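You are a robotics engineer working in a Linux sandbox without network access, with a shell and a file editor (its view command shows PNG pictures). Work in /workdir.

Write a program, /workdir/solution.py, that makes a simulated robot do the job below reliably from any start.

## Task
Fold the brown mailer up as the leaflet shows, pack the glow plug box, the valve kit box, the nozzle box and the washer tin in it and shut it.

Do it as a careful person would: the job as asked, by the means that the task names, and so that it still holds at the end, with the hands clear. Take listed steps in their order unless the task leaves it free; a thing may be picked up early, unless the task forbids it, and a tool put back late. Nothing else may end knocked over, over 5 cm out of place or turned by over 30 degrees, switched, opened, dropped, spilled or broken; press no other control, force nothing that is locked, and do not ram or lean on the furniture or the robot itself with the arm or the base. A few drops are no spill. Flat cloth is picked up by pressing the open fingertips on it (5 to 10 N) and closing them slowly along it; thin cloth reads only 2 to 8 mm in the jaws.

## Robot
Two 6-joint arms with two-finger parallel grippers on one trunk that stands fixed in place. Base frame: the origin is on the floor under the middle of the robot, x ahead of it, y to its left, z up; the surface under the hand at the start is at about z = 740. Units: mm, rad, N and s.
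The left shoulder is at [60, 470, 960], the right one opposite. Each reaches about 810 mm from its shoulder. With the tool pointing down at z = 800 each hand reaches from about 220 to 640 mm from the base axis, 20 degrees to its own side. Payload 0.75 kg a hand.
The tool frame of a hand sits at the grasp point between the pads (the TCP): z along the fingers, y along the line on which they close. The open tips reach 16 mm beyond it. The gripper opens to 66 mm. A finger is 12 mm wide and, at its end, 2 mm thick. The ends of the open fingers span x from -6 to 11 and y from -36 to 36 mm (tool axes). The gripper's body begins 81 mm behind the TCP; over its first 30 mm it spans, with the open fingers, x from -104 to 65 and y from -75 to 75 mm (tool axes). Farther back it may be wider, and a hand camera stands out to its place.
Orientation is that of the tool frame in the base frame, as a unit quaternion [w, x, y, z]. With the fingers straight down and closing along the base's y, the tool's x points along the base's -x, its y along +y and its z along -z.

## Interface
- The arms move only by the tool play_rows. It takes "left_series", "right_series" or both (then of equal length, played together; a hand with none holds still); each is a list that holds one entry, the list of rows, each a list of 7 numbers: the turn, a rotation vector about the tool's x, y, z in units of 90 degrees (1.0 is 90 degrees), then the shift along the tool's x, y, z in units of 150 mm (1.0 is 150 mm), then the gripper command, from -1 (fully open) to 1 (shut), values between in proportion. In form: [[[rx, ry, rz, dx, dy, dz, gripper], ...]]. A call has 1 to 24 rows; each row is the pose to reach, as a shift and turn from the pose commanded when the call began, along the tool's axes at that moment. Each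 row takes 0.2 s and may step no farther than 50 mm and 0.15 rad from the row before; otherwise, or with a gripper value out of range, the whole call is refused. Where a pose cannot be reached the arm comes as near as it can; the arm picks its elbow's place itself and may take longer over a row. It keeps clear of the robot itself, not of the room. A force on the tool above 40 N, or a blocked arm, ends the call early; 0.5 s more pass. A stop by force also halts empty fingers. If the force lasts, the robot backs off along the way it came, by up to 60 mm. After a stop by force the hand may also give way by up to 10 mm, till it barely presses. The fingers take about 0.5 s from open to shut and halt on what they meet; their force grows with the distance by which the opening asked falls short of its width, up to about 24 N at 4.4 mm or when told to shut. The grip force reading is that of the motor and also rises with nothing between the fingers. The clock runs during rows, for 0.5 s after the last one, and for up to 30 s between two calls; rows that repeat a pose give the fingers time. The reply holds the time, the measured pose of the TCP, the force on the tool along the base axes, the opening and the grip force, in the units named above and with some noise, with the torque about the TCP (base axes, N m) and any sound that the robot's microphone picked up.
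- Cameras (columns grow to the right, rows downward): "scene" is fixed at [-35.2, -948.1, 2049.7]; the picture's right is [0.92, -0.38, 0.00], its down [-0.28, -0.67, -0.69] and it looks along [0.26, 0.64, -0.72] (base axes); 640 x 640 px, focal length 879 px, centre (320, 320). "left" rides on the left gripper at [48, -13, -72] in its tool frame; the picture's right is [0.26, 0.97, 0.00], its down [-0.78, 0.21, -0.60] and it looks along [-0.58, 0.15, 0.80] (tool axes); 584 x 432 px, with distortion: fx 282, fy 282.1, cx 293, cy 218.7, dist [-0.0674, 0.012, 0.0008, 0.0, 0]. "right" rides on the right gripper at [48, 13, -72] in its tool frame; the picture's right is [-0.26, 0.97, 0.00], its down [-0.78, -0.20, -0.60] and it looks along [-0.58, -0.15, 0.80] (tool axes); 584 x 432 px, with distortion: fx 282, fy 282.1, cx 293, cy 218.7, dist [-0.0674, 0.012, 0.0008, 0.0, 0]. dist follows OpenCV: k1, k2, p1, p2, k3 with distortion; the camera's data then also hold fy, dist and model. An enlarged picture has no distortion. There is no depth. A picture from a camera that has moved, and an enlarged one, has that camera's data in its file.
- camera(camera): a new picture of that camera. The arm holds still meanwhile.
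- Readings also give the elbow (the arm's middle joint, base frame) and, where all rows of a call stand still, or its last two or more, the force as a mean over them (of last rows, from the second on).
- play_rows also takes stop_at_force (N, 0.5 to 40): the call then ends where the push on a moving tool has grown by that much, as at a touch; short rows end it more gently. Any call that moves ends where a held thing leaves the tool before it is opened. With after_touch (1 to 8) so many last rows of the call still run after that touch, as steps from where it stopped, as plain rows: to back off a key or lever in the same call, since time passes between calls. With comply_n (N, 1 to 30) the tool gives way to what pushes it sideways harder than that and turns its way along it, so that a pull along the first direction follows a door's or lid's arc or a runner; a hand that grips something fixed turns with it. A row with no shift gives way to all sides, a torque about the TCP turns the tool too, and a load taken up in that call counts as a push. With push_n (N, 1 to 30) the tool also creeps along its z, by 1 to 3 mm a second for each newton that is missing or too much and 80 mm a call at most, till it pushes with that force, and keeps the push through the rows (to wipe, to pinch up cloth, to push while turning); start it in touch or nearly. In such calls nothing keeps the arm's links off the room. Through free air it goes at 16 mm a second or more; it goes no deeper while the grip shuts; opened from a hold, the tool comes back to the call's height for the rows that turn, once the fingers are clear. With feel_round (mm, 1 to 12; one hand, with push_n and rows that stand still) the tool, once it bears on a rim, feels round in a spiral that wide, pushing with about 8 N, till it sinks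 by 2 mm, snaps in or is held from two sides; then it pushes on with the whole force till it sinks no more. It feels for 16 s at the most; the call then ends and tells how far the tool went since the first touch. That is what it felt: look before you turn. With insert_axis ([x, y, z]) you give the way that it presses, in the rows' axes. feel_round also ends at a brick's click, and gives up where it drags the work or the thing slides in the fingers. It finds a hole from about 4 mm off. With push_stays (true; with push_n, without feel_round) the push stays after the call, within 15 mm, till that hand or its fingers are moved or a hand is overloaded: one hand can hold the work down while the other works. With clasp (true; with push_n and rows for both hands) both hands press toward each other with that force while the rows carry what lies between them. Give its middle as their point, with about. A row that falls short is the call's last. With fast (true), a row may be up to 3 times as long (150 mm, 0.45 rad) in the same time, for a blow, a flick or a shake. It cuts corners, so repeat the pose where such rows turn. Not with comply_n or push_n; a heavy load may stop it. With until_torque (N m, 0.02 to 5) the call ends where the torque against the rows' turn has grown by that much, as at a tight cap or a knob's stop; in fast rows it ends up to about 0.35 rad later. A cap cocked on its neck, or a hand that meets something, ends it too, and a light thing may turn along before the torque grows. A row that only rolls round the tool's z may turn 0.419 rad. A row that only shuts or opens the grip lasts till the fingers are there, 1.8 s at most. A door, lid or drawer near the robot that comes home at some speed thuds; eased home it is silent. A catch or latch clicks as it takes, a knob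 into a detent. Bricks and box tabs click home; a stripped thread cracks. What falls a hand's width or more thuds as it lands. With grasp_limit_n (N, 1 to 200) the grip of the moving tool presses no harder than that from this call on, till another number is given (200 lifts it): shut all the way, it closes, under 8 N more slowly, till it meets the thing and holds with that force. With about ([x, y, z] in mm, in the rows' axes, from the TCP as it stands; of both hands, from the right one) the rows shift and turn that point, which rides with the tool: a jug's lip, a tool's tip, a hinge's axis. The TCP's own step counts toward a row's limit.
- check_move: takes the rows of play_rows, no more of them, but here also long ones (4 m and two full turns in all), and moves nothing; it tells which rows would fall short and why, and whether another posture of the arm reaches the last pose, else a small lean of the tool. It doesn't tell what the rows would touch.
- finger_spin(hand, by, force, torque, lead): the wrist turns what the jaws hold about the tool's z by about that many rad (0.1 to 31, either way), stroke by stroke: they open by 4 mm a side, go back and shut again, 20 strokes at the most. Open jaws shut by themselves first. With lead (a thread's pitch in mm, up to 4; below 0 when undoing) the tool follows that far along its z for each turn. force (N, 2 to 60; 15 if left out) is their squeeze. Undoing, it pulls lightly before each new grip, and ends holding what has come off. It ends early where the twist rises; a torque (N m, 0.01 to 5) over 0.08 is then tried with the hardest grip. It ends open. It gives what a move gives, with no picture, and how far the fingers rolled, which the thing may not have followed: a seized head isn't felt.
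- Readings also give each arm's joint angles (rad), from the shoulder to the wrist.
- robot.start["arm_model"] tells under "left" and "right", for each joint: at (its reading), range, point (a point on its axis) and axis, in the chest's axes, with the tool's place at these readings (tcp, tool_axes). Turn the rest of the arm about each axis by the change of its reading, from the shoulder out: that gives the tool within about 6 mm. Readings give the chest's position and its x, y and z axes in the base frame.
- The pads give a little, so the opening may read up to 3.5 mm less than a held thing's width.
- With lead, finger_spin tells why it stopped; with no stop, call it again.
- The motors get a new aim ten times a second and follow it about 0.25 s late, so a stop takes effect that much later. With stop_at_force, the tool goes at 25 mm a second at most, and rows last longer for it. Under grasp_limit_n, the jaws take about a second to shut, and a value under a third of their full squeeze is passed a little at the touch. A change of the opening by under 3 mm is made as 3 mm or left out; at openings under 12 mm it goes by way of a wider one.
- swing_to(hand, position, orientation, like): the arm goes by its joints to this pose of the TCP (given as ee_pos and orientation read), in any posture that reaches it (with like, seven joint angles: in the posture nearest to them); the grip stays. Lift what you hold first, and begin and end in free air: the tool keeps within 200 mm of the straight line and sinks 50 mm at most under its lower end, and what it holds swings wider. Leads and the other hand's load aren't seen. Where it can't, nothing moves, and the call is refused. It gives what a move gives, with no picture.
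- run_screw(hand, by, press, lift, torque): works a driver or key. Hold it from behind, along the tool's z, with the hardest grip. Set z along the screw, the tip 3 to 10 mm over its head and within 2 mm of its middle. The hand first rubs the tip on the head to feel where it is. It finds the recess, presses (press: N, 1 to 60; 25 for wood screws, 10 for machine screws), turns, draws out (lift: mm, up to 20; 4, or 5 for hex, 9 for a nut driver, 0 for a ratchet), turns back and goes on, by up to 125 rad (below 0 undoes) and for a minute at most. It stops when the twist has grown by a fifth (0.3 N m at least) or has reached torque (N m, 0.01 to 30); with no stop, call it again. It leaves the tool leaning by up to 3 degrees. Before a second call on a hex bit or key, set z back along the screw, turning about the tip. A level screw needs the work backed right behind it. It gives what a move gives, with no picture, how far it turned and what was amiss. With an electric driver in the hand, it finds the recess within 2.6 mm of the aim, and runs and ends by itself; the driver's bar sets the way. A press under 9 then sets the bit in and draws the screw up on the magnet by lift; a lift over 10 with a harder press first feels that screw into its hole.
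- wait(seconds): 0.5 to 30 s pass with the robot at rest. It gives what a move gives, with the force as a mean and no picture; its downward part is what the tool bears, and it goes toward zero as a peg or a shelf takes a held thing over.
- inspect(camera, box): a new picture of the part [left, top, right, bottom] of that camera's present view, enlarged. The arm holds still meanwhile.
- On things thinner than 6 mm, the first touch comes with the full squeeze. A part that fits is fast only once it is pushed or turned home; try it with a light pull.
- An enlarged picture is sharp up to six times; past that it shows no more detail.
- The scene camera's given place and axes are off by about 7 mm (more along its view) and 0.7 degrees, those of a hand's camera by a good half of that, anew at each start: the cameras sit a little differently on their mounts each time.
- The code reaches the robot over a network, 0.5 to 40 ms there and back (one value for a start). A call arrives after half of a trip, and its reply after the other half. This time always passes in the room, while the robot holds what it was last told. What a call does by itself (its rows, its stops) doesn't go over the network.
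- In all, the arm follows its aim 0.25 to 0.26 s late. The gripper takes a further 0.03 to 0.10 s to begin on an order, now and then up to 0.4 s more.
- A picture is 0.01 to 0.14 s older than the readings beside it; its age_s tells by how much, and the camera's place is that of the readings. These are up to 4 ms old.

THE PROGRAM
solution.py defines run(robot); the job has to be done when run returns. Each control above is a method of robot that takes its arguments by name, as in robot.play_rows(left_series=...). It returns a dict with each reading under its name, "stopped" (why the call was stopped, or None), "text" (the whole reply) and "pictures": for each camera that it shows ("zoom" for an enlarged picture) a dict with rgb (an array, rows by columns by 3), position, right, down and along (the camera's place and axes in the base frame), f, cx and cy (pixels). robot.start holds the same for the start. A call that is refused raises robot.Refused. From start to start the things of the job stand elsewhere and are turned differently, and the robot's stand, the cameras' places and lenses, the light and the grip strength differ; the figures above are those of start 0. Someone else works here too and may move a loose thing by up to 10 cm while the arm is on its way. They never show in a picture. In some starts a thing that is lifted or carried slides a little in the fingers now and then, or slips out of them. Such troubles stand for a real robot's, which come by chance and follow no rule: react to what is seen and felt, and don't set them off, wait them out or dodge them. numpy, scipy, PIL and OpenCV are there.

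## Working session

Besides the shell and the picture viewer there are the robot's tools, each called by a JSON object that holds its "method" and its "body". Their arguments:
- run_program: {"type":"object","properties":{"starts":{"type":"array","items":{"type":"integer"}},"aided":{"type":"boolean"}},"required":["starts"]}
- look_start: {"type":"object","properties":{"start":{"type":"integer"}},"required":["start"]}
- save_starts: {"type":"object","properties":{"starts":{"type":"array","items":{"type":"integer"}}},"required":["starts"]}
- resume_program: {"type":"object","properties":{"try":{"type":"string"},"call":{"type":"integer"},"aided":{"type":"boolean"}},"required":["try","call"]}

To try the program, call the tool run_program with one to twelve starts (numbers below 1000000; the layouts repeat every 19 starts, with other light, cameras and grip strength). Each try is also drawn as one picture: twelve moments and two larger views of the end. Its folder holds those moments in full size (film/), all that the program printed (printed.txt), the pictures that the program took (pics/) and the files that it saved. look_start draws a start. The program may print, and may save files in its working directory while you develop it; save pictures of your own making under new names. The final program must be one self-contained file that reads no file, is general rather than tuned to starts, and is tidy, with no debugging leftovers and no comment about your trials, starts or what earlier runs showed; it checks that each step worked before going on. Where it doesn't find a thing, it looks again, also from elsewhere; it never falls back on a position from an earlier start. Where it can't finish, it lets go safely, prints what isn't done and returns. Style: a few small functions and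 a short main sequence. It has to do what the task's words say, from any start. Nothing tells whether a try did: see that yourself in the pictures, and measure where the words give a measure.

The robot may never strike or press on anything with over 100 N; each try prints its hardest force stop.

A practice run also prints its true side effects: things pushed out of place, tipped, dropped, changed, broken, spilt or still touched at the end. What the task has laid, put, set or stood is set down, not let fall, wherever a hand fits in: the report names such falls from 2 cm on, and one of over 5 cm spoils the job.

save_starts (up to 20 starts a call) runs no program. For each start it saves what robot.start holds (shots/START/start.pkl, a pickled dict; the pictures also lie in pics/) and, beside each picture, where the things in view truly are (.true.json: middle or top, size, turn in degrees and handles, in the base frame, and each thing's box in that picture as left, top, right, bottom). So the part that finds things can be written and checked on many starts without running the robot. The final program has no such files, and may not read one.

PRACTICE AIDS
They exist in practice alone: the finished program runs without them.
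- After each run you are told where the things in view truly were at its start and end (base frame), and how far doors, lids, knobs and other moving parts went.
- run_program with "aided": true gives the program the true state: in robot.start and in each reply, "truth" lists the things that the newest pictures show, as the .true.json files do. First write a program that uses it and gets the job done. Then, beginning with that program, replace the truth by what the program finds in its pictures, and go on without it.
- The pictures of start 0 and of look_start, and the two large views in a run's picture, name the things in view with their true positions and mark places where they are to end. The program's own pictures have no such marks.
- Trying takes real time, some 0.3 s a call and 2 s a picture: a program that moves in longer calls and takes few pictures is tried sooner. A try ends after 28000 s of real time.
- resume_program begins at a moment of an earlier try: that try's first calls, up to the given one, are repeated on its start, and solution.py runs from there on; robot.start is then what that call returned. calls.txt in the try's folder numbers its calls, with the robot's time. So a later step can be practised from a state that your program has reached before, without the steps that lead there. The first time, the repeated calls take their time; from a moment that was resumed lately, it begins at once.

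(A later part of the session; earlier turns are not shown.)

```bash
cd /workdir/dev; cat pack.py lid.py place.py main.py m20.py mk.sh fk.sh lg.sh
```

```text
def hover(job, target, side):
    """Takes the camera that gets there best over a place, a little to one side, and gives its picture."""
    def best(arm):
        p = job.station(arm, target, HANDS, 260)
        q, room = arm.solve(p, HANDS)
        aside = np.linalg.norm((p + HANDS @ arm.mount[0] - target - side)[:, :2], axis=1)
        cost = strain(q, room) + aside / 50 + np.linalg.norm(q - arm.aim, axis=1) / 6 + crowding(job, arm, p, HANDS, 66, job.mailer, (), 30, False)
        return cost.min(), arm, q[cost.argmin()]

    _, arm, q = min(map(best, job.arms), key=lambda found: found[0]); log('hover', arm.name, round(_, 1))
    make_room(job, arm)
    go(job, arm, q)
    return job.picture(arm)


def find(job, thing):
    """Looks for a thing where it was last seen, then all over the table."""
    places = [vec(430, y, BOARD) for y in (-110, -280, 60)] + [job.mailer.p]
    for k, place in enumerate([thing.p] * (thing.p is not None) + places * 2):
        view = hover(job, place, Rz(140 * k) @ vec(-80, 0, 0))
        seen = [other for other in job.things if spot(view, other, place, 250)]; log('find', *['%s %s %d' % (t.name[:4], t.p, t.bearing) for t in seen])
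        if thing in seen:
            return
    raise Failed(f"the {thing.name} was not found")


def inside(job, thing):
    rim = (np.c_[thing.rim(thing.bearing), 0 * thing.rim(0)[:, 0]] + thing.p - job.mailer.p) @ job.mailer.R
    return (np.abs(rim[:, :2]) < (58, 86)).all()


def ease(job, arm, poses, gap, raised):
    """The cost of the easiest of some poses (own cost, position, axes, option) that are reached from straight above, and its option."""
    own, p, R = (np.array([pose[k] for pose in poses]) for k in range(3))
    cost = own + np.max([strain(*arm.solve(p + up * UP, R)) for up in (0, 85)], 0)
    cost += crowding(job, arm, p + raised * UP, R, gap, job.mailer, (), 2, False)
    return cost.min(), poses[cost.argmin()][3]


def clearings(job):
    """Level, free places that both hands reach: on the bare table, or where a packed thing stood."""
    P = np.array(list(product(range(280, 440, 20), range(-80, 121, 20), [TABLE])))
    P = [*P[np.minimum(job.bench.read(job.bench.clear, P), job.bench.support(P)) > 55], *job.vacated]
    taken = np.vstack([cloud(job.mailer, NAMES)] + [thing.p for thing in job.things if thing.p is not None])
    return [p for p in P if np.linalg.norm((taken - p)[:, :2], axis=1).min() > 85]


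def setting(job, thing, pitch, spin, place, up, at):
    """The hand's pose that holds a thing over a place or, without one, over a spot in the box."""
    A = job.mailer.R @ Rz(thing.turned) @ Rx(thing.roll) if place is None else np.eye(3)
    p, R = job.mailer.at(*at, 3) if place is None else place, A @ Rz(spin) @ Ry(pitch) @ DOWN
    return p + np.abs(A[2]) @ thing.size / 2 * UP + up * A[:, 2] + 3 * R[:, 2], R


def transfer(job, thing):
    """Sets a thing in the box or, where no hand reaches both, on a clearing between the hands. Tells whether it is in the box."""
    def pick(pitch, spin, roll, up=0):
        R = Rz(thing.bearing + spin) @ Rx(roll) @ Ry(pitch) @ DOWN
        return thing.p + (3 - abs(roll) / 5) * R[:, 2] + up * UP, R

    def put(pitch, spin, place, up=0, at=thing.entry):
        return setting(job, thing, pitch, spin, place, up, at)

    def detour(place):
        far = lambda p: np.linalg.norm((p - job.left.points[1])[:2])
        return 0 if place is None else 3 + max(0, far(place) - 540) / 25 + 9 * (far(place) > far(thing.p) - 20)

    def plan(arm, pitch, places):
        spins = thing.spins
        a, grip = ease(job, arm, [(abs(r) / 15, *pick(pitch, s, r), (pitch, s, r)) for s in spins for r in (0, -11, 11, -22, 22)], wide, 20)
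        b, goal = ease(job, arm, [(detour(p), *put(pitch, s, p, 0, thing.end), (pitch, s, p)) for p in places for s in (spins if p is None else range(0, 360, 20))],
                       thing.size[1] + 5, 20 * (places[0] is not None))
        return a + b + abs(pitch) / 40, arm, grip, goal

    def holds():
        return abs(arm.opening - thing.size[1] + 1) < 6 or not job.real

    wide, others = min(66, thing.size[1] + 24), clearings(job)
    cost, arm, grip, goal = min((plan(arm, pitch, places) for arm in job.arms for pitch in PITCHES
                                 for places in ([None], others) if places), key=lambda found: found[0])
    log('transfer', thing.name, round(cost, 1), arm.name, grip, goal)
    if cost > 12:
        raise Failed(f"the {thing.name} is out of reach")
    job.costs.append((cost - detour(goal[2])) / 2)
    make_room(job, arm)
    (p, R), before, bearing = pick(*grip), thing.p, thing.bearing
    go(job, arm, arm.solve(p + R @ vec(20, 0, -45) + 25 * UP, R)[0])
    if job.real and not (spot(job.picture(arm), thing, before, 110) or thing.checked):
        log('nospot', LAST); find(job, thing)
        thing.checked = np.linalg.norm(thing.p - before) < 8
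        return False
    thing.checked = False
    thing.bearing = bearing + (thing.bearing - bearing + 90) % 180 - 90; log('close', LAST[:1], thing.p - before, thing.bearing - bearing)
    if np.linalg.norm(thing.p - before) > 25 or abs(thing.bearing - bearing) > 15:
        return False
    job.move(arm, (*pick(*grip, 30), wide), pick(*grip, 12), pick(*grip), step=20, rest=1)
    job.move(arm, (None, None, 0), rest=8, grasp_limit_n=9); show(job, 'grip', arm)
    arm.taken_from = pick(*grip)
    job.move(arm, pick(*grip, 10), pick(*grip, 85))
    if holds():
        (arrive if goal[2] is None else go)(job, arm, arm.solve(*put(*goal, 80))[0], True)
    if holds():
        job.move(arm, put(*goal, 70), put(*goal, 20), put(*goal, 8), put(*goal, 2), put(*goal, 2, thing.end), put(*goal, -1, thing.end), step=15, rest=1); show(job, 'put', arm)
        kept, arm.taken_from = holds(), None
        job.move(arm, (None, None, thing.size[1] + 5), rest=2)
        job.move(arm, put(*goal, 25, thing.end), put(*goal, 85), step=15)
    if arm.taken_from or not kept:
        arm.taken_from = None; log('lost')
        return find(job, thing)
    job.vacated.append(thing.p - thing.size[2] / 2 * UP)
    thing.p, thing.bearing = put(*goal, 3, thing.end)[0], goal[1] * (not thing.round)
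    return goal[2] is None


def put_back(job, arm):
    """Sets what the hand holds down where it was taken from."""
    (p, R), arm.taken_from = arm.taken_from, None
    job.move(arm, (arm.pose[0] + 80 * UP, None, 0))
    go(job, arm, arm.solve(p + 80 * UP, R)[0], True)
    job.move(arm, (p + 10 * UP,), (p + UP,), step=15, rest=1)
    job.move(arm, (None, None, 66), rest=2)
    job.move(arm, (p + 80 * UP,))


def stow(job, thing):
    for _ in range(7):
        job.bench.level(thing.p)
        if inside(job, thing) or transfer(job, thing):
            return job.things.remove(thing)
    raise Failed(f"the {thing.name} could not be put in the box")


def find_things(job):
    stand_back(job)
    for thing in job.things:
        if thing.p is None and job.real:
            find(job, thing)


def pack(job):
    for thing in job.things[:]:
        stow(job, thing)
    if not job.real:
        shut(job)


def pinch(job, name, spot, course, slants, touched=()):
    """Bends a crease between the fingertips, which follow a spot on the panel and one on its parent, given by (u, v, the way back from the crease).

    A row of the course holds the lid's angle, the crease's angle, the jaws' slack, the hand's least tilt against the parent and its push."""
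    def state(row):
        return job.mailer.bent({"lid": row[0], name: row[1]})

    def pose(row, pitch, lag, flip, out=0):
        (crease, bent), flat = state(row).frame(name), state((row[0], 0)).frame(name)[1]
        tip = bent @ vec(*spot[:2], -1.5)
        x, _, z = tip @ flat + vec(spot[2], 0, 1.5)
        tilt = max(np.radians(row[3] + lag), np.arctan2(z, x))
        axes, gap = flat @ Ry(-np.degrees(tilt)) @ Rx(pitch), min(66, (z / np.sin(tilt) if tilt > 0.3 else np.hypot(x, z)) + row[2])
        return crease + tip - axes @ vec(gap / 2, 0, out + abs(pitch) / 12), axes @ Rz(90 * flip), gap, -row[4] * UP

    def build(*option):
        return [pose(course[0], *option, 50)] + [pose(row, *option) for row in course], [job.mailer, *map(state, course)]

    option, like = choose(job, job.arm, build, [(abs(pitch) / 50 + lag / 50, pitch, lag, flip) for pitch, lag in slants for flip in (1, -1)], ["lid", name, *touched])
    arrive(job, job.arm, like)
    job.move(job.arm, pose(course[0], *option), step=15, grasp_limit_n=200)
    for part in np.array_split(np.vstack([np.linspace(a, b, 5)[1:] for a, b in zip(course, course[1:])]), PARTS[1]):
        job.move(job.arm, *[pose(row, *option) for row in part], step=8); dbg(job, 'pinch')


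def fold_wing(job, name):
    s, lid = 1 if name[-1] == "L" else -1, job.mailer.angles["lid"]
    if job.mailer.angles[name] < 55:
        grips = [(abs(slant - 45) / 30, 33, 3 * s, -slant * s) for slant in range(15, 76, 10)]
        twist(job, name, grips, {name: (job.mailer.angles[name], 126, 66)}, ["lid"])
    course = [(job.mailer.angles[name] - 6, 8), (95, 4), (130, 0), (168, 0), *[(168, 0)] * 3, (130, 3), (96, 12)]
    pinch(job, name, (32, 6 * s, 32), [(lid, angle, slack, 55, 0) for angle, slack in course], product(range(-60, 61, 15), (0, 17, 33)))
    withdraw(job, job.arm, 70)
    return 96


def fold_flap(job, name):
    grips = [(abs(slant) / 40 + abs(v) / 60, 30, v, slant) for slant in range(-30, 31, 15) for v in (0, -20, 20)]
    twist(job, name, grips, {name: (job.mailer.angles[name], 16, 71, 36), "lid": (job.mailer.angles["lid"], 9, 9, 1)}, ["lid"])
    return 35


def wing(job, side):
    if job.mailer.angles["wing" + side] < 88:
        hold(job, "R" if side == "L" else "L")
        until(job, "wing" + side, 90, fold_wing)


def tuck(job, name):
    """Pinches the ridge between lid and flap, which steers the flap in behind the front wall; then the rear finger presses the lid home."""
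    lid, flap = job.mailer.angles["lid"], job.mailer.angles["flap"]
    course = [(lid - 2, flap - 8, 10, 70, 0), (lid + 8, 65, 6, 70, 0), (lid + 10, 95, 3, 68, 0), (lid + 12, 120, -2, 68, 0), (35, 120, -3, 68, 0), (55, 120, -3, 64, 0),
              (70, 115, -3, 55, 0), (75, 75, 0, 0, 0), (82, 40, 0, 0, 0), (90, 0, 0, 0, 0), *[(91, -6, 0, -5, 12)] * 3]
    pinch(job, "flap", (33, 0, 34), course, product(range(-30, 31, 10), [0]), ["front"])
    let_go(job, job.arm)
    job.mailer.angles["flap"] = 90
    return 90


def press_lid(job, name):
    bear(job, job.arm, (-36, 0, 60), 20, 15, UPRIGHT, NAMES)
    let_go(job, job.arm)
    return 90


def shut(job):
    make_room(job, job.arm)
    until(job, "flap", 27, fold_flap)
    until(job, "lid", 70, tuck)
    until(job, "lid", 87, press_lid)


def footprint(mailer):
    """Points on the outline of the mailer's low parts, in its own axes."""
    P = Mailer(np.zeros(3), np.eye(3), mailer.angles).rim(1e5 * UP)[0][::2]
    return P[P[:, 2] < 45]


def passage(mailer, target, angle):
    """The course that turns the mailer by an angle about the middle of its footprint while it takes it to a place."""
    P, f = footprint(mailer), np.linspace(0, 1, 3 + int(abs(angle) / 20))
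    middle = (P.min(0) + P.max(0)) / 2 @ mailer.R.T
    swung = np.array([middle - Rz(a) @ middle for a in f * angle])
    dx, dy, _ = (swung + np.outer(f, target.p - mailer.p - swung[-1])).T
    return {"dx": dx, "dy": dy, "turn": f * angle}


def shift(job, course):
    """Slides the mailer along a course, by its base or, to turn it or once that stands, by its front wall."""
    front = job.mailer.angles["front"]
    if front < 60 and abs(course["turn"][-1]) < 1:
        bear(job, job.arm, (0, 0, 3), 66, 10, UPRIGHT, (), steps(course, 20))
        return let_go(job, job.arm)
    grips = [(abs(slant) / 40 + abs(v) / 80, 28 if front < 60 else 34, v, slant) for slant in (0, -15, 15) for v in (0, -30, 30)]
    course = {name: (0, *values, values[-1]) for name, values in course.items()}
    twist(job, "front", grips, {**course, "front": np.maximum(front, [58, *[78] * (len(course["turn"]) - 2), 55])})


def rehearse(job, mailer, action, *arguments):
    """How hard the hardest move of an action would be with the mailer in some place."""
    rehearsal = Rehearsal(job, mailer); QUIET.append(1)
    try:
        action(rehearsal, *arguments)
        return max(rehearsal.costs)
    except Failed as why:
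        WHY[:] = [why, len(rehearsal.costs)]
        return np.inf
    finally: QUIET.pop(); SCAN[:] = np.round(rehearsal.costs[1:], 1)


def places(job, facings, distance, held):
    """Free places for the mailer, likeliest first: turned by about one of the facings from the left arm's line, about that far
    from its shoulder, and with the spot held (y) in the right hand's reach."""
    mailer, bench, found = job.mailer.levelled(), job.bench, []
    p = np.array(list(product(range(240, 541, 12), range(0, 421, 12), [TABLE])))
    (x, y, _), outline = (p - job.left.points[1]).T, footprint(mailer)
    for bearing in mailer.bearing + np.arange(0, 360 if mailer.angles["front"] >= 25 else 1, 5):
        P = placed(outline, p, Rz(bearing))
        clear = np.minimum(bench.aside(P), bench.support(P) + 0.25 * np.linalg.norm(outline, axis=1)).min(1)
        askew = np.min([abs((bearing - np.degrees(np.arctan2(y, x)) - facing + 180) % 360 - 180) for facing in facings], 0)
        stretch = np.linalg.norm((p + held * Rz(bearing)[:, 1] - job.right.points[1])[:, :2], axis=1)
        elbow_room = bench.aside(p - 280 * np.sign(held) * Rz(bearing)[:, 1] + 60 * UP)
        cost = (askew / 12 + ((np.hypot(x, y) - distance) / 60) ** 2 + (stretch - 640).clip(0) ** 2 / 900 * bool(held)
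                + (30 - clear).clip(0) ** 2 / 250 + (20 - elbow_room).clip(0) / 15 + 3 * (mailer.angles["front"] < 60 and bearing != mailer.bearing))
        found += [(c, *at, bearing) for c, at in zip(cost[clear > 4], p[clear > 4])]
    found = np.array(found).reshape(-1, 5)
    while len(found):
        best = found[found[:, 0].argmin()]
        yield Mailer(best[1:4], Rz(best[4]), mailer.angles)
        found = found[np.linalg.norm((found - best)[:, 1:] * (1, 1, 1, 4), axis=1) > 36]


def arrange(job, stage, wish):
    """Moves the mailer, if need be, to where a rehearsal shows that the hands can do a stage with ease. Tells whether it did."""
    def clear(course):
        return min(job.bench.aside(placed(outline, m.p, m.R)).min() for m in map(mailer.bent, steps(course, 8)))

    mailer = job.mailer.levelled()
    outline, best = footprint(mailer), (rehearse(job, mailer, *stage) - 0.5, None); log('here', mailer.p, round(mailer.bearing), best[0], np.array(SCAN), WHY)
    if best[0] < 1.5:
        return False
    stand_back(job)
    for k, target in zip(range(16), places(job, *wish)):
        if best[0] < 1.5 + k / 4:
            break
        angle = (target.bearing - mailer.bearing + 180) % 360 - 180
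        for course in [passage(mailer, target, a) for a in (angle, angle - 360 * np.sign(angle)) if abs(a) < 250]:
            cost = max(min(0, clear({"turn": (0, 0)})) - clear(course), 0) / 4; log('way', target.p, round(target.bearing), round(course["turn"][-1]), round(cost, 1))
            if cost < 4 and (cost := max(cost, rehearse(job, mailer, shift, course))) < best[0]:
                best = min(best, (max(cost, rehearse(job, target, *stage)), course), key=lambda b: b[0]); log('there', round(cost, 1), best[0], np.array(SCAN), WHY)
                if cost < 1.5:
                    break
    if np.isinf(best[0]):
        raise Failed("there is no place where the hands can do it")
    if best[1]:
        shift(job, best[1])
        survey(job, *["front"] * bool(25 < mailer.angles["front"] < 70))
        job.mailer = job.mailer.levelled()
    return bool(best[1])


def stand_back(job):
    """Lets go of whatever the hands hold or press, and parks them."""
    job.held = None
    for arm in job.arms:
        with suppress(Failed):
            if arm.taken_from:
                put_back(job, arm)
            elif arm.load.any():
                let_go(job, arm)
            elif off_fingers(*arm.pose, arm.opening, job.mailer.rim(1e5 * UP)[0]) < 25:
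                job.move(arm, (None, None, max(arm.opening, 24)), rest=2)
                withdraw(job, arm, 90)
        park(job, arm)


TRIES = 3
STAGES = (("find the mailer", (get_ready,), None),
          ("lift the front wall", (lift_front,), ((50,), 420, 0)),
          ("fold up the front wall", (raise_front,), ((50,), 410, -185)),
          ("fold up the back wall", (raise_back,), ((50,), 390, -185)),
          ("fold the left side", (fold_side, "L"), ((20,), 430, -185)),
          ("fold the left wing", (wing, "L"), ((30,), 420, -185)),
          ("fold the right side", (fold_side, "R"), ((228,), 400, 82)),
          ("fold the right wing", (wing, "R"), ((228,), 390, 82)),
          ("find the things", (find_things,), None),
          ("pack the things", (pack,), ((60, 240), 360, 0)),
          ("shut the lid", (shut,), ((60, 245), 420, 0)))


def attempt(job, stage, wish):
    """Does a stage. After a mishap it looks at the mailer anew and goes on from what it sees."""
    for k in range(TRIES):
        try:
            if k and job.bench:
                stand_back(job)
                survey(job, *loose(job))
            if wish and arrange(job, stage, wish):
                arrange(job, stage, wish)
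            return stage[0](job, *stage[1:])
        except (Failed, job.robot.Refused) as why:
            log('FAILED', why)
            if k == TRIES - 1:
                raise


def finish(job, first=0, last=99):
    for k, (task, stage, wish) in list(enumerate(STAGES))[first:last]:
        try:
            job.robot.limit = job.robot.clock + LIMITS[k]
            attempt(job, stage, wish); mark(job, 's%d' % k)
        except (Failed, job.robot.Refused) as why:
            print(f"Not done: {', '.join(task for task, *_ in STAGES[k:])}. The reason: {why}.")
            break
    if job.bench:
        stand_back(job)
def run(robot):
    job = begin(robot)
    try: finish(job, globals().get('FIRST', 0))
    except RuntimeError as e:
        if 'overtime' not in str(e): raise
    cam(job, 'scene'); zoom(job, job.mailer.p, 500)
#!/bin/bash
# mk.sh main.py [run mark]
cd /workdir/dev; cat base.py see.py job.py plan.py fold.py sides.py items.py pack.py lid.py place.py main.py dbg.py $1 > /workdir/solution.py
if [ -n "$2" ]; then d=$(ls -d /workdir/runs/$2* | head -1); python3 -c "
import json; s=json.load(open('$d/mark_$3.json')); open('/workdir/solution.py','a').write('\nSTATE = %r\n'%s); print('$(basename $d)', s['n'])"; fi
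python3 -m py_compile /workdir/solution.py; rm -rf /workdir/__pycache__
#!/bin/bash
cd /workdir/dev; python3 fake.py ${1:-0}; sed -E 's/ +/ /g; s/\[ /[/g' /tmp/fk/log.txt | grep -Ev "^(\{|look|go|cal)" | cut -c1-${2:-260}
#!/bin/bash
# lg.sh run_start width [from-pattern]
d=$(ls -d /workdir/runs/${1:-*} | tail -1); sed -E 's/ +/ /g; s/\[ /[/g; s/\.0([ ,)])/\1/g; s/\. / /g; s/([0-9]\.[0-9]{2})[0-9]+/\1/g; s/\[Failed\(.*//' $d/log.txt | sed -n "/${3:-.}/,\$p" | cut -c1-${2:-150}
```

```bash
cd /workdir/dev; cat dbg.py off.py ov.py pm.py s6.py s2.py sub.py
```

```text
import json, base64, zlib, pickle
np.set_printoptions(precision=1, suppress=True, linewidth=200)
QUIET = []; WHY = []
def log(*a):
    if QUIET and 'loud' not in DEBUG: return
    with open('log.txt', 'a') as f: print(*a, file=f)
ABBR = lambda n: ''.join(w[0] for w in n.replace('brown mailer ', '').split()).upper()
JOBS = [None]
LIMITS = [200, 260, 300, 560, 600, 330, 650, 330, 150, 900, 400]
class Spy:
    clock, limit = 0, 1e9
    def __init__(s, robot, n): s.robot, s.n, s.start, s.Refused, s.T, s.scene, s.line = robot, n, robot.start, robot.Refused, {}, None, ''
    def __getattr__(s, name):
        def call(**k):
            try: r = getattr(s.robot, name)(**k)
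            except s.Refused as e:
                log('  REFUSED', name, e); raise
            s.n += 1; s.last = r; s.clock = r.get('clock') or s.clock
            if s.clock > s.limit: s.limit = 1e9; log('OVERTIME', s.clock); raise RuntimeError('overtime')
            if 'scene' in r.get('pictures', {}): s.scene = r['pictures']['scene']
            extra = [l for l in r['text'].split('\n') if l and not l.startswith(('left_', 'right_', 'chest', 'clock', 'left joints', 'right joints', 'stops so'))]
            if (extra or r['stopped']) and name not in ('camera', 'inspect'): log('  TXT', s.n, r.get('clock'), extra, r['stopped'])
            if r.get('truth'):
                T = {t['name']: t for t in r['truth']}; s.T.update(T); b = T.get('brown mailer')
                line = ' '.join('%s=%.0f' % (ABBR(n), t['now']) for n, t in sorted(T.items()) if 'now' in t and abs(t['now']) > .5) + ' ' + str(b and (*b['centre'], b['yaw']+90, b['tilt']))
                new = {ABBR(n): t['now'] for n, t in s.T.items() if 'now' in t}; old = s.line or {}
                if b: new.update(x=b['centre'][0], y=b['centre'][1], z=b['centre'][2], yaw=b['yaw']+90, tilt=b['tilt'])
                for k in ('nozzle box', 'valve kit box', 'glow plug box', 'washer tin'):
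                    if k in T: new.update({k[:2]+'x': T[k]['centre'][0], k[:2]+'y': T[k]['centre'][1], k[:2]+'z': T[k]['centre'][2], k[:2]+'t': T[k]['tilt']})
                ch = {k: v for k, v in new.items() if abs(v - old.get(k, 0)) > (2.5 if v > 20 else 1.5)}
                if ch: log('   #%d' % s.n, ' '.join('%s=%.0f' % kv for kv in ch.items()))
                s.line = {**old, **ch}
            return r
        return call
def cam(job, c=None): job.robot.camera(camera=c or job.arm.name)
def zoom(job, P, size):
    s = job.robot
    if s.scene is None: s.camera(camera='scene')
    c = s.scene; d = np.asarray(P, float)-c['position']; z = d@c['along']
    u, v = c['cx']+c['f']*(d@c['right'])/z, c['cy']+c['f']*(d@c['down'])/z; w = size/2*c['f']/z
    u = np.clip(u, w, 640-w); v = np.clip(v, w, 640-w)
    s.inspect(camera='scene', box=[int(u-w), int(v-w), int(u+w), int(v+w)])
def show(job, tag='', arm=None):
    if not job.real: return
    arm = arm or job.arm; m = job.mailer; p, R = arm.pose; pa, Ra = arm.chain(arm.aim)[:2]; r = arm.reply; h = R[:, 1]*arm.opening/2
    log(tag, r['clock'], 'tips', m.R.T@(p+h-m.at(0, 0)), m.R.T@(p-h-m.at(0, 0)), 'err', m.R.T@(p-pa), 'F', m.R.T@np.array(r.get(arm.name+'_mean force', r[arm.name+'_wrist_force'])), 'T', m.R.T@np.array(r[arm.name+'_torque'])*10, 'op', arm.opening, r[arm.name+'_finger_force'])
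def overlay(view, m, tag):
    im = np.ascontiguousarray(view.picture['rgb'][..., ::-1]); im = (255*(im/255.)**.8).astype('u1')
    idx, ok = view.matched
    for (u, v), o in zip(view.project(m.rim(view.p)[0][idx]), ok): cv2.circle(im, (int(u*16), int(v*16)), 14, (255, 255, 0) if o else (0, 0, 255), -1, cv2.LINE_AA, 4)
    cv2.imwrite('ov_%s.jpg' % tag, im)
def plain(o):
    if isinstance(o, Bench): return {'B': base64.b64encode(zlib.compress(pickle.dumps({k: np.round(v).astype('i2') if np.ndim(v) == 2 else v for k, v in vars(o).items()}))).decode()}
    if isinstance(o, Thing): return {'TH': plain(dict(name=o.name, p=o.p, bearing=o.bearing))}
    if isinstance(o, np.ndarray): return {'@': o.tolist()}
    if isinstance(o, tuple): return {'()': [plain(x) for x in o]}
    if isinstance(o, list): return [plain(x) for x in o]
    if isinstance(o, dict): return {k: plain(v) for k, v in o.items()}
    return o.item() if isinstance(o, np.generic) else o
def unplain(o):
    if isinstance(o, list): return [unplain(x) for x in o]
    if not isinstance(o, dict): return o
    if 'TH' in o:
        d = unplain(o['TH']); t = Thing(*[r for r in THINGS if r[0] == d['name']][0]); t.p, t.bearing = d['p'], d['bearing']; return t
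    if 'B' in o:
        b = Bench.__new__(Bench); vars(b).update(pickle.loads(zlib.decompress(base64.b64decode(o['B'])))); return b
    return np.array(o['@']) if '@' in o else tuple(unplain(x) for x in o['()']) if '()' in o else {k: unplain(v) for k, v in o.items()}
ARMKEYS = 'offset q0 limits points axes R0 p0 zero lean load cmd aim gap mount lens wrist links taken_from'.split()
def mark(job, name, quiet=False):
    st = dict(n=job.robot.n, clock=job.robot.clock, arms=[{k: getattr(a, k) for k in ARMKEYS} for a in job.arms], place=(job.mailer.p, job.mailer.R), angles=job.mailer.angles, arm=job.arm.name,
              more={k: v for k, v in vars(job).items() if k not in ('robot', 'left', 'right', 'arms', 'arm', 'mailer', 'heard', 'costs')})
    json.dump(plain(st), open('mark_%s.json' % name, 'w')); log('@%s' % name) if quiet else log('== mark', name, job.robot.n, job.robot.clock)
def begin(robot):
    st = unplain(globals().get('STATE'))
    spy = Spy(robot, st['n'] if st else 0); spy.last = robot.start; spy.clock = robot.start.get('clock') or (st or {}).get('clock', 0)
    if not st:
        JOBS[0] = Job(spy); return JOBS[0]
    job = JOBS[0] = Job.__new__(Job); job.robot, job.heard, job.arms, job.locked, job.costs, job.things, job.vacated, job.held = spy, '', [], [], [], [Thing(*r) for r in THINGS], [], None
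    for name, d in zip(('left', 'right'), st['arms']):
        a = Arm.__new__(Arm); a.name, a.side = name, 1 if name == 'left' else -1; a.offset = np.zeros(3); a.taken_from = None; vars(a).update(d)
        if 'links' not in d:
            t, _, _, (_, s, e, _, w, _) = a.chain(np.zeros(6)); u = e-s; a.wrist, a.links = t-w, (np.linalg.norm(u), np.linalg.norm(w-e), np.arctan2(u[0], u[2]))
        a.read(robot.start); job.arms.append(a)
    spy.start = {**robot.start, 'pictures': {h: robot.start.get('pictures', {}).get(h) or spy.camera(camera=h)['pictures'][h] for h in ('left', 'right')}} if 'ake' not in str(type(robot)) else robot.start
    job.left, job.right = job.arms; job.arm = getattr(job, st['arm']); job.mailer = Mailer(*st['place'], st['angles']); vars(job).update(st['more'])
    return job
TRUE = {'front': 'front wall', 'back': 'back wall', 'lid': 'lid', 'flap': 'tuck flap'}
for s_, w_ in (('L', 'left'), ('R', 'right')):
    TRUE.update({k+s_: w_+' '+v for k, v in {'front ear': 'front ear', 'back ear': 'back ear', 'wing': 'lid wing', 'outer': 'outer wall', 'top': 'wall top', 'inner': 'inner wall'}.items()})
def truth(job):
    for k, v in TRUE.items():
        t = job.robot.T.get('brown mailer '+v)
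        if t: job.mailer.angles[k] = t['now']
DEBUG = []
def dbg(job, tag):
    if tag in DEBUG: show(job, tag)
    if tag+'!' in DEBUG: show(job, tag); cam(job)
PARTS = [1, 1]
QMIN = [0.7]
def T(job, *names): return {n: job.robot.T.get('brown mailer ' + TRUE[n], {}).get('now') for n in names}
FAKE = lambda job: 'ake' in str(type(job.robot.robot))
CLEAR = []
def why(job, arm, w, m, touched):
    c = crowding(job, arm, *w[:3], m, touched); names = ['room', 'floor', 'rival']
    names += [min(NAMES, key=lambda n: off_body(*w[:2], cloud(m, [n]))), min(set(NAMES) - set(touched), key=lambda n: off_fingers(*w[:3], cloud(m, [n]))) + '/f']
    return '%s=%.1f' % (names[np.argmin(CLEAR)], c) if c > .3 else ''
def explain(job, arm, build, options, touched):
    if QUIET and 'loud' not in DEBUG: return
    for o, bend in product(options, (1, -1)):
        ways, ms = build(*o); out = []
        for w, m in zip(ways, ms):
            q, room = arm.solve(*w[:2], np.full(6, bend)); s = strain(q, room); jump = len(out) and np.abs(q - q_).max() > 1.3; q_ = q; out.append('JUMP' * int(jump) + ('%s' % q[2:] if s > .9 or 'q' in DEBUG else '') + why(job, arm, w, m, touched) * (bend > 0))
        log('  why', o, bend, '|'.join(out))
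def draw_bench(job, path='bench.png'):
    b = job.bench; im = np.dstack([np.where(b.clear < 0, b.height * 2, 0), np.where(b.clear > 0, 80 + b.clear / 2, 0), 150 * (b.board > 0) + 100 * (b.support(np.indices(b.clear.shape).transpose(1, 2, 0) * 4 + b.corner) < 0)]).clip(0, 255).astype('u1')
    for i, j in ((job.mailer.rim(UP * 1e5)[0][:, :2] - b.corner) / 4).round().astype(int): im[i, j] = 255
    cv2.imwrite(path, im[::-1, ::-1])
def leaning(job, R):
    z = -job.mailer.R.T @ R[:, 2]; lean, toward = np.degrees(np.arccos(np.clip(z[2], -1, 1))), np.degrees(np.arctan2(z[1], z[0]))
    x = turn(Rz(toward) @ vec(0, -np.radians(lean), 0)) @ job.mailer.R.T @ R[:, 0]
    return int(round(lean)), int(round(toward)), int(round(np.degrees(np.arctan2(x[1], x[0]))))
SCAN = []
LAST = []
# offline: the program's parts with the state of a mark, and a run's pictures as views
import os; os.environ['OMP_NUM_THREADS']=os.environ['OPENBLAS_NUM_THREADS']='1'
import glob, json, pickle, sys
D='/workdir/dev/'
for f_ in ('base.py','see.py','job.py','plan.py','fold.py','sides.py','items.py','pack.py','lid.py','place.py','main.py','dbg.py'):
    if os.path.exists(D+f_): exec(compile(open(D+f_).read(),f_,'exec'))
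def log(*a):
    if not QUIET or 'loud' in DEBUG: print(*a)
def load(run, name):
    d=sorted(glob.glob('/workdir/runs/'+run+('' if 'start' in run else '*')))[0]; globals()['STATE']=json.load(open(f'{d}/mark_{name}.json'))
    class Fake: start=pickle.load(open('/workdir/shots/0/start.pkl','rb')); Refused=Exception
    job=begin(Fake()); job.dir=d
    for a in job.arms: a.raw=a.aim-a.zero; a.opening=a.gap
    return job
def shot(job, f, opening=66):
    pic=json.load(open(f[:-4]+'.json')); pic['rgb']=cv2.imread(f)[...,::-1]; view=View(pic)
    if 'left' in f or 'right' in f:
        arm=job.left if 'left' in f else job.right; R=view.R@arm.mount[1].T
        q=arm.solve(view.p-R@arm.mount[0]+arm.offset,R)[0]+arm.zero; view.p,view.R=arm.eye(q); view.hide_fingers(*arm.chain(q)[:2],opening)
    return view
def files(job, pat='*'): return [f for f in sorted(glob.glob(job.dir+'/pics/'+pat+'.png')) if '/000_' not in f]
def camera_files(job): return [f for f in sorted(glob.glob(job.dir+'/pics/*.png'),key=lambda f:int(os.path.basename(f).split('_')[0])) if '/000_' not in f]
# ov.py run cols scale call,call,...
import sys,glob,cv2,numpy as np
d=sorted(glob.glob('/workdir/runs/'+(sys.argv[1] if sys.argv[1]!='last' else '*')))[-1]
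fs=sorted(glob.glob(d+'/ov_*.jpg')); cols=int(sys.argv[2]); s=float(sys.argv[3]); num=lambda f:int(f.split('ov_')[1][:-4])
if len(sys.argv)>4: fs=[min(fs,key=lambda f:abs(num(f)-int(i))) for i in sys.argv[4].split(',')]
ims=[cv2.putText(cv2.resize(cv2.imread(f),(int(584*s),int(432*s)),interpolation=cv2.INTER_AREA),f.split('ov_')[1][:-4],(3,14),0,.5,(0,255,255)) for f in fs]
while len(ims)%cols: ims.append(ims[0]*0)
cv2.imwrite('/workdir/pics/m.png',np.vstack([np.hstack(ims[i:i+cols]) for i in range(0,len(ims),cols)])); print([num(f) for f in fs])
import sys,glob,cv2,numpy as np
d=sorted(glob.glob('/workdir/runs/'+(sys.argv[1] if sys.argv[1]!='last' else '')+'*'))[-1]
fs=sorted(glob.glob(d+'/pics/*.png')); cols=int(sys.argv[2]); s=float(sys.argv[3])
if len(sys.argv)>4: fs=[fs[int(i)] for i in sys.argv[4].split(',')] if sys.argv[4][-1].isdigit() else [f for f in fs if sys.argv[4] in f]
ims=[cv2.putText(cv2.resize(cv2.imread(f),(int(584*s),int((584 if 'zoom' in fs[0] else 432)*s)),interpolation=cv2.INTER_AREA),f.split('/')[-1][:-4],(3,14),0,.5,(0,255,255)) for f in fs]
while len(ims)%cols: ims.append(ims[0]*0)
cv2.imwrite('/workdir/pics/m.png',np.vstack([np.hstack(ims[i:i+cols]) for i in range(0,len(ims),cols)])); print(len(fs))
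exec(open('/workdir/dev/off.py').read())
import time, io, contextlib
from multiprocessing import Pool
survey=lambda *a:None
def log(*a):
    if not QUIET and a[0] in SHOW: print('  ',*a)
SHOW=('here','there','way') if 'v' in sys.argv else ()
def one(run):
    out=io.StringIO()
    with contextlib.redirect_stdout(out):
        job=load(run,'cal' if os.path.exists('/workdir/runs/'+run+'/mark_cal.json') else 's0'); job=Rehearsal(job,job.mailer); print(run,end=': '); ims=[]
        for k,(task,stage,wish) in enumerate(STAGES[1:8]):
            t=time.process_time(); job.costs=[0]; m0=job.mailer
            if k==0: draw_bench(job,'/tmp/b%s.png'%run); ims.append(cv2.imread('/tmp/b%s.png'%run))
            try: arrange(job,stage,wish); moved=np.linalg.norm(job.mailer.at(99,0)-m0.at(99,0))>3; stage[0](job,*stage[1:])
            except Failed as e: print(k,'FAILED',e); break
            d=job.mailer.p-job.left.points[1]
            print('[%d %s%.1f %ds]'%(k,int(moved)*('(%d,%d) r%d b%d '%(*job.mailer.p[:2],np.hypot(*d[:2]),(job.mailer.bearing-np.degrees(np.arctan2(d[1],d[0]))+60)%360-60)),max(job.costs),time.process_time()-t),end=' ')
            if k in (0,1,2,4): draw_bench(job,'/tmp/b%s.png'%run); ims.append(cv2.imread('/tmp/b%s.png'%run))
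    return out.getvalue(), np.hstack([i[30:200,20:230] for i in (ims+[ims[0]*0]*5)[:5]])
if __name__=='__main__':
    runs=[os.path.basename(d) for a in sys.argv[1:] if a!='v' for d in sorted(glob.glob('/workdir/runs/'+a)) if os.path.exists(d+'/mark_cal.json') or os.path.exists(d+'/mark_s0.json')]; ims=[]
    with Pool(2) as P:
        for o,im in P.imap(one,runs): print(re.sub(' +',' ',o),flush=True); ims.append(im)
    cv2.imwrite('/workdir/pics/m.png',np.vstack(ims))
exec(open('/workdir/dev/s1.py').read().split('CASES=')[0])
def cell(a):
    k,r,b=a; _,f,ang,lock=STEPS[k]; job=fresh(r,b,angles=ang,locked=lock); c=rehearse(job,job.mailer,f); return '%d'%min(c,9) if c<99 else '-'
def scan(steps,rs=(300,360,420,480,540),bs=range(-60,106,15)):
    global STEPS; STEPS=steps; print('beta',bs,rs)
    with Pool(2) as P:
        for k,s in enumerate(steps):
            o=P.map(cell,[(k,r,b) for r in rs for b in bs],2); n=len(bs); print('%-9s'%s[0],' '.join(''.join(o[i*n:i*n+n]) for i in range(len(rs))),flush=True)
def sub(f,a,b,n=1):
    s=open(f).read(); assert a in s,(f,a); open(f,'w').write(s.replace(a,b,n))
```

```bash
cd /workdir/dev; ./lg.sh 087_start26 170 "mark s0" | head -60; ls ../runs/087_start26 | head -50 | tr '\n' ' '; sed -n 30,80p ../runs/087_start26/calls.txt | cut -c1-160
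```

```text
== mark s0 33 37.6
here [440.6 221.4 740 ] 37 -0.32 [0.2 0.2] []
choose 0.17 [50, -40, 90, 0]
@33
go [0 0.] 0 16
look 0.95 94 [-0.5 -0.4 0.8] -0.0
lifter [-0.4 0.5 3.3]
lifter [-0.4 -2 0.4]
 #42 FW=19
 #43 z=745 tilt=4
 #44 BW=-2 x=438 z=829 tilt=27
@44
go [0 0.] 0 15
 #45 BW=0 ROW=2 RWT=2 x=403 y=439 z=858 yaw=102 tilt=35
look 0 1 [-0.2 0.6 -1 ] -0.1
look 0.12 23 [-61.8 91.4 -0.3] -3.1
gauge front 51 6 18.7
@46
go [0 0.] 0 11
 #47 RWT=-1 x=433 y=413 z=768 yaw=111 tilt=22
look 0 1 [0.3 -1 -0.8] 0.1
look 0.08 12 [-54.6 137.8 -0.2] -8.6
gauge front 49 5.9 18.8
@48
go [0 0.] 0 26
look 0.01 2 [0 -0.5 -0.8] 0.0
look 0.11 14 [66.8 185.2 0.2] 50.8
gauge front 0 4.1 18.8
@51
go [0 0.] 0 28
look 0 1 [1.3 -0.5 -0.8] -0.2
look 0.14 42 [102.7 120.1 -0.7] 60.3
gauge front 65 1.4 18.8
@54
go [0 0.] 0 24
look 0 0 [0 0 -0.8] 0.0
look 0.14 22 [33.7 208.1 -0.3] 39.8
gauge front 1 5 18.8
FAILED the mailer could not be made out
@57
go [0 0.] 0 16
@59
go [0 0.] 0 16
look 0 0 [0.1 -0 -0.8] -0.0
look 0.13 19 [31.6 191.8 -0.1] 44.0
gauge front 55 1.8 18.8
@61
go [0 0.] 0 14
look 0 0 [-0.2 0.5 -0.9] -0.1
look 0.09 8 [63.4 188.8 -0.2] 48.1
gauge front 6 4 18.8
@63
go [0 0.] 0 16
look 0.01 3 [0.1 -0.4 -0.8] 0.0
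look 0.07 9 [66.6 180.9 0.1] 48.2
gauge front 0 4.6 18.8
@65
go [0 0.] 0 27
look 0.01 2 [0.9 -1 -0.9] -0.1
look 0.17 32 [63.1 185.5 -0.1] 50.5
calls.txt film film.png log.txt mark_33.json mark_44.json mark_46.json mark_48.json mark_51.json mark_54.json mark_57.json mark_59.json mark_61.json mark_63.json mark_65.json mark_68.json mark_70.json mark_72.json mark_75.json mark_77.json mark_79.json mark_81.json mark_83.json mark_85.json mark_87.json mark_s0.json ov_005.jpg ov_007.jpg ov_009.jpg ov_011.jpg ov_013.jpg ov_015.jpg ov_017.jpg ov_020.jpg ov_022.jpg ov_024.jpg ov_026.jpg ov_028.jpg ov_030.jpg ov_032.jpg ov_035.jpg ov_046.jpg ov_048.jpg ov_051.jpg ov_054.jpg ov_057.jpg ov_061.jpg ov_063.jpg ov_065.jpg ov_068.jpg 30 32.2 s camera
31 34.7 s swing_to
32 34.7 s camera
33 37.6 s swing_to
34 42.0 s play_rows
35 42.0 s camera
36 42.8 s play_rows
37 45.1 s play_rows
38 48.0 s play_rows
39 49.3 s play_rows
40 50.3 s play_rows
41 51.6 s play_rows
42 55.6 s play_rows
43 57.3 s play_rows
44 59.0 s play_rows
45 63.2 s play_rows
46 63.2 s camera
47 67.3 s play_rows
48 67.4 s camera
49 74.0 s play_rows
50 75.4 s play_rows
51 75.4 s camera
52 82.1 s play_rows
53 83.8 s play_rows
54 83.8 s camera
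55 90.2 s play_rows
56 91.1 s play_rows
57 91.1 s camera
58 96.2 s play_rows
59 96.9 s swing_to
60 101.2 s play_rows
61 101.2 s camera
62 105.9 s play_rows
63 105.9 s camera
64 111.2 s play_rows
65 111.2 s camera
66 117.7 s play_rows
67 119.2 s play_rows
68 119.2 s camera
69 123.8 s play_rows
70 123.8 s camera
71 130.4 s play_rows
72 131.1 s swing_to
73 135.1 s play_rows
74 135.1 s camera
75 136.6 s play_rows
76 140.6 s play_rows
77 141.3 s swing_to
78 144.1 s play_rows
79 144.1 s camera
80 149.3 s play_rows
```

```bash
cd /workdir/runs; ls 087_start26/film 087_start23/film; ls 087_start26/pics | tr '\n' ' '; cd ../dev; ./lg.sh 087_start23 130 "mark s0" | grep -B8 -A6 -E "tilt=[0-9]{2}" | head -40; for s in 20 21 22 25 27 29 32 33; do echo $s $(grep -A2 lifter ../runs/087_start$s/log.txt | grep -E "lifter|#" | sed -E 's/ +/ /g; s/lifter//' | tr '\n' ' ' | cut -c1-600); done
```

```text
087_start23/film:
00_0s.png
01_9s.png
02_20s.png
03_33s.png
04_44s.png
05_61s.png
06_83s.png
07_96s.png
08_114s.png
09_132s.png
10_151s.png
11_158s.png

087_start26/film:
00_0s.png
01_9s.png
02_20s.png
03_42s.png
04_56s.png
05_74s.png
06_90s.png
07_101s.png
08_118s.png
09_149s.png
10_171s.png
11_171s.png
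000_left.json 000_left.png 000_right.json 000_right.png 000_scene.json 000_scene.png 003_scene.json 003_scene.png 005_right.json 005_right.png 007_right.json 007_right.png 010_right.json 010_right.png 012_right.json 012_right.png 014_right.json 014_right.png 017_right.json 017_right.png 019_right.json 019_right.png 023_left.json 023_left.png 025_left.json 025_left.png 027_left.json 027_left.png 030_left.json 030_left.png 032_left.json 032_left.png 034_left.json 034_left.png 037_left.json 037_left.png 041_left.json 041_left.png 055_left.json 055_left.png 057_left.json 057_left.png 061_left.json 061_left.png 065_left.json 065_left.png 069_left.json 069_left.png 075_left.json 075_left.png 077_left.json 077_left.png 080_left.json 080_left.png 084_left.json 084_left.png 086_left.json 086_left.png 091_left.json 091_left.png 097_left.json 097_left.png 100_left.json 100_left.png 102_left.json 102_left.png 105_left.json 105_left.png 107_left.json 107_left.png 111_scene.json 111_scene.png 112_zoom.json 112_zoom.png choose 0.26 [50, 40, 90, 0]
@33
go [0 0.] 0 16
look 0.98 62 [-1.1 2.2 -0 ] 0.2
lifter [-0.3 0.5 3.8]
lifter [-0.3 -2 1 ]
 #42 FW=20
 #43 z=747 tilt=5
 #44 BW=-2 x=376 z=829 tilt=30
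@44
go [0 0.] 0 22
 #45 BW=1 ROW=3 y=384 z=760 yaw=44 tilt=8
look 0 1 [-0.1 1.8 0.2] -0.0
look 0.45 64 [9.5 52.2 0.5] 23.5
gauge front 13 1.4 20.5
20 [0.2 0.5 3.4] [ 0.2 -2. 0.6] #43 FW=19 #45 y=158 [0.7 0.5 3.3] [ 0.7 -2. 0.4] #131 LBE=17 y=112 #132 x=383 y=107 [-1. 0.5 3. ] [-1. -1.7 0.8] #174 LIW=54 #175 LIW=24
21 [-0.9 0.5 2.6] [-0.9 -1.4 1. ] [-0.5 0.5 3. ] [-0.5 -1.7 0.4] #57 FW=20 [-0.8 0.5 3.2] [-0.8 -2. 0.2] [-0.8 -1.4 1. ] #143 LBE=61 #144 LBE=28 [-0.4 0.5 3.1] [-0.4 -1.9 0. ] [-0.4 -1.2 0.8] #189 LIW=53 LWT=2 #190 LIW=23 LWT=0
22 [-0.7 0.5 3.7] [-0.7 -2. 0.9] [-0.9 0.5 3.4] [-0.9 -2. 0.3] #73 FW=20 #74 tilt=2 [0.8 0.5 3.6] [ 0.8 -2. 0.8] #148 LBE=62 #149 LBE=28 [0.6 0.5 2.7] [ 0.6 -1.5 0.6] #193 LIW=52 LWT=3 #194 LIW=23 LWT=0 [0.7 0.5 2.8] [ 0.7 -1.5 0.3] #433 RIW=12 #434 LFE=90
25 [-0.4 0.5 3.9] [-0.4 -2. 1.2] [0.2 0.5 3.3] [ 0.2 -2. 0.5] #56 FW=51 #57 FW=22 [0.4 0.5 3.1] [ 0.4 -1.9 0.8] #127 LBE=62 #128 LBE=28 [0.2 0.5 3.1] [ 0.2 -1.8 0.4] #172 LIW=41 LWT=8 #173 LIW=16 LWT=1
27 [-0.3 0.5 2.9] [-0.3 -1.7 0.8] [-0.2 0.5 2.9] [-0.2 -1.6 0.9] [-0.5 0.5 3.6] [-0.5 -2. 0.6] #68 FW=51 #69 FW=21 [-0.6 0.5 3.4] [-0.6 -2. 0.5] #130 LBE=62 #131 LBE=28 [-0. 0.5 3.2] [-0. -1.9 0.6] #175 LIW=55 #176 LIW=24
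29 [-0.1 0.5 3.3] [-0.1 -2. 0.7] #52 FW=51 #53 FW=22 [0. 0.5 3.3] [ 0. -2. 0.2] [ 0. -1.4 1.1] #121 LBE=26 [0.3 0.5 3.2] [ 0.3 -1.9 0.1] [ 0.3 -1.3 0.5] #167 LIW=50 LWT=6 #168 LIW=24 LWT=0
32 [-0.1 0.5 3.5] [-0.1 -2. 0.4] #52 FW=51 #53 FW=21 [0.2 0.5 3.3] [ 0.2 -2. 0.7] #111 LBE=61 #112 LBE=28 [-0.3 0.5 3.3] [-0.3 -2. 0.5] #157 LWT=2 LIW=47 #158 LWT=1 LIW=20
33 [-2.9 0.5 3.5] [-2.9 -2. 0.2] [-2.9 -1.4 0.7] #76 FW=7 [-3.4 0.5 3. ] [-3.4 -1.7 0. ] [-3.4 -1. 0.5] #152 LBE=22 y=87 #154 LBE=19
```

```bash
cd /workdir/runs; python3 -c "
import cv2,numpy as np
a=cv2.imread('087_start26/film/04_56s.png'); b=cv2.imread('087_start23/film/05_61s.png'); print(a.shape)
cv2.imwrite('/workdir/pics/m.png',np.hstack([a,b]))"
```

```text
(400, 640, 3)
```

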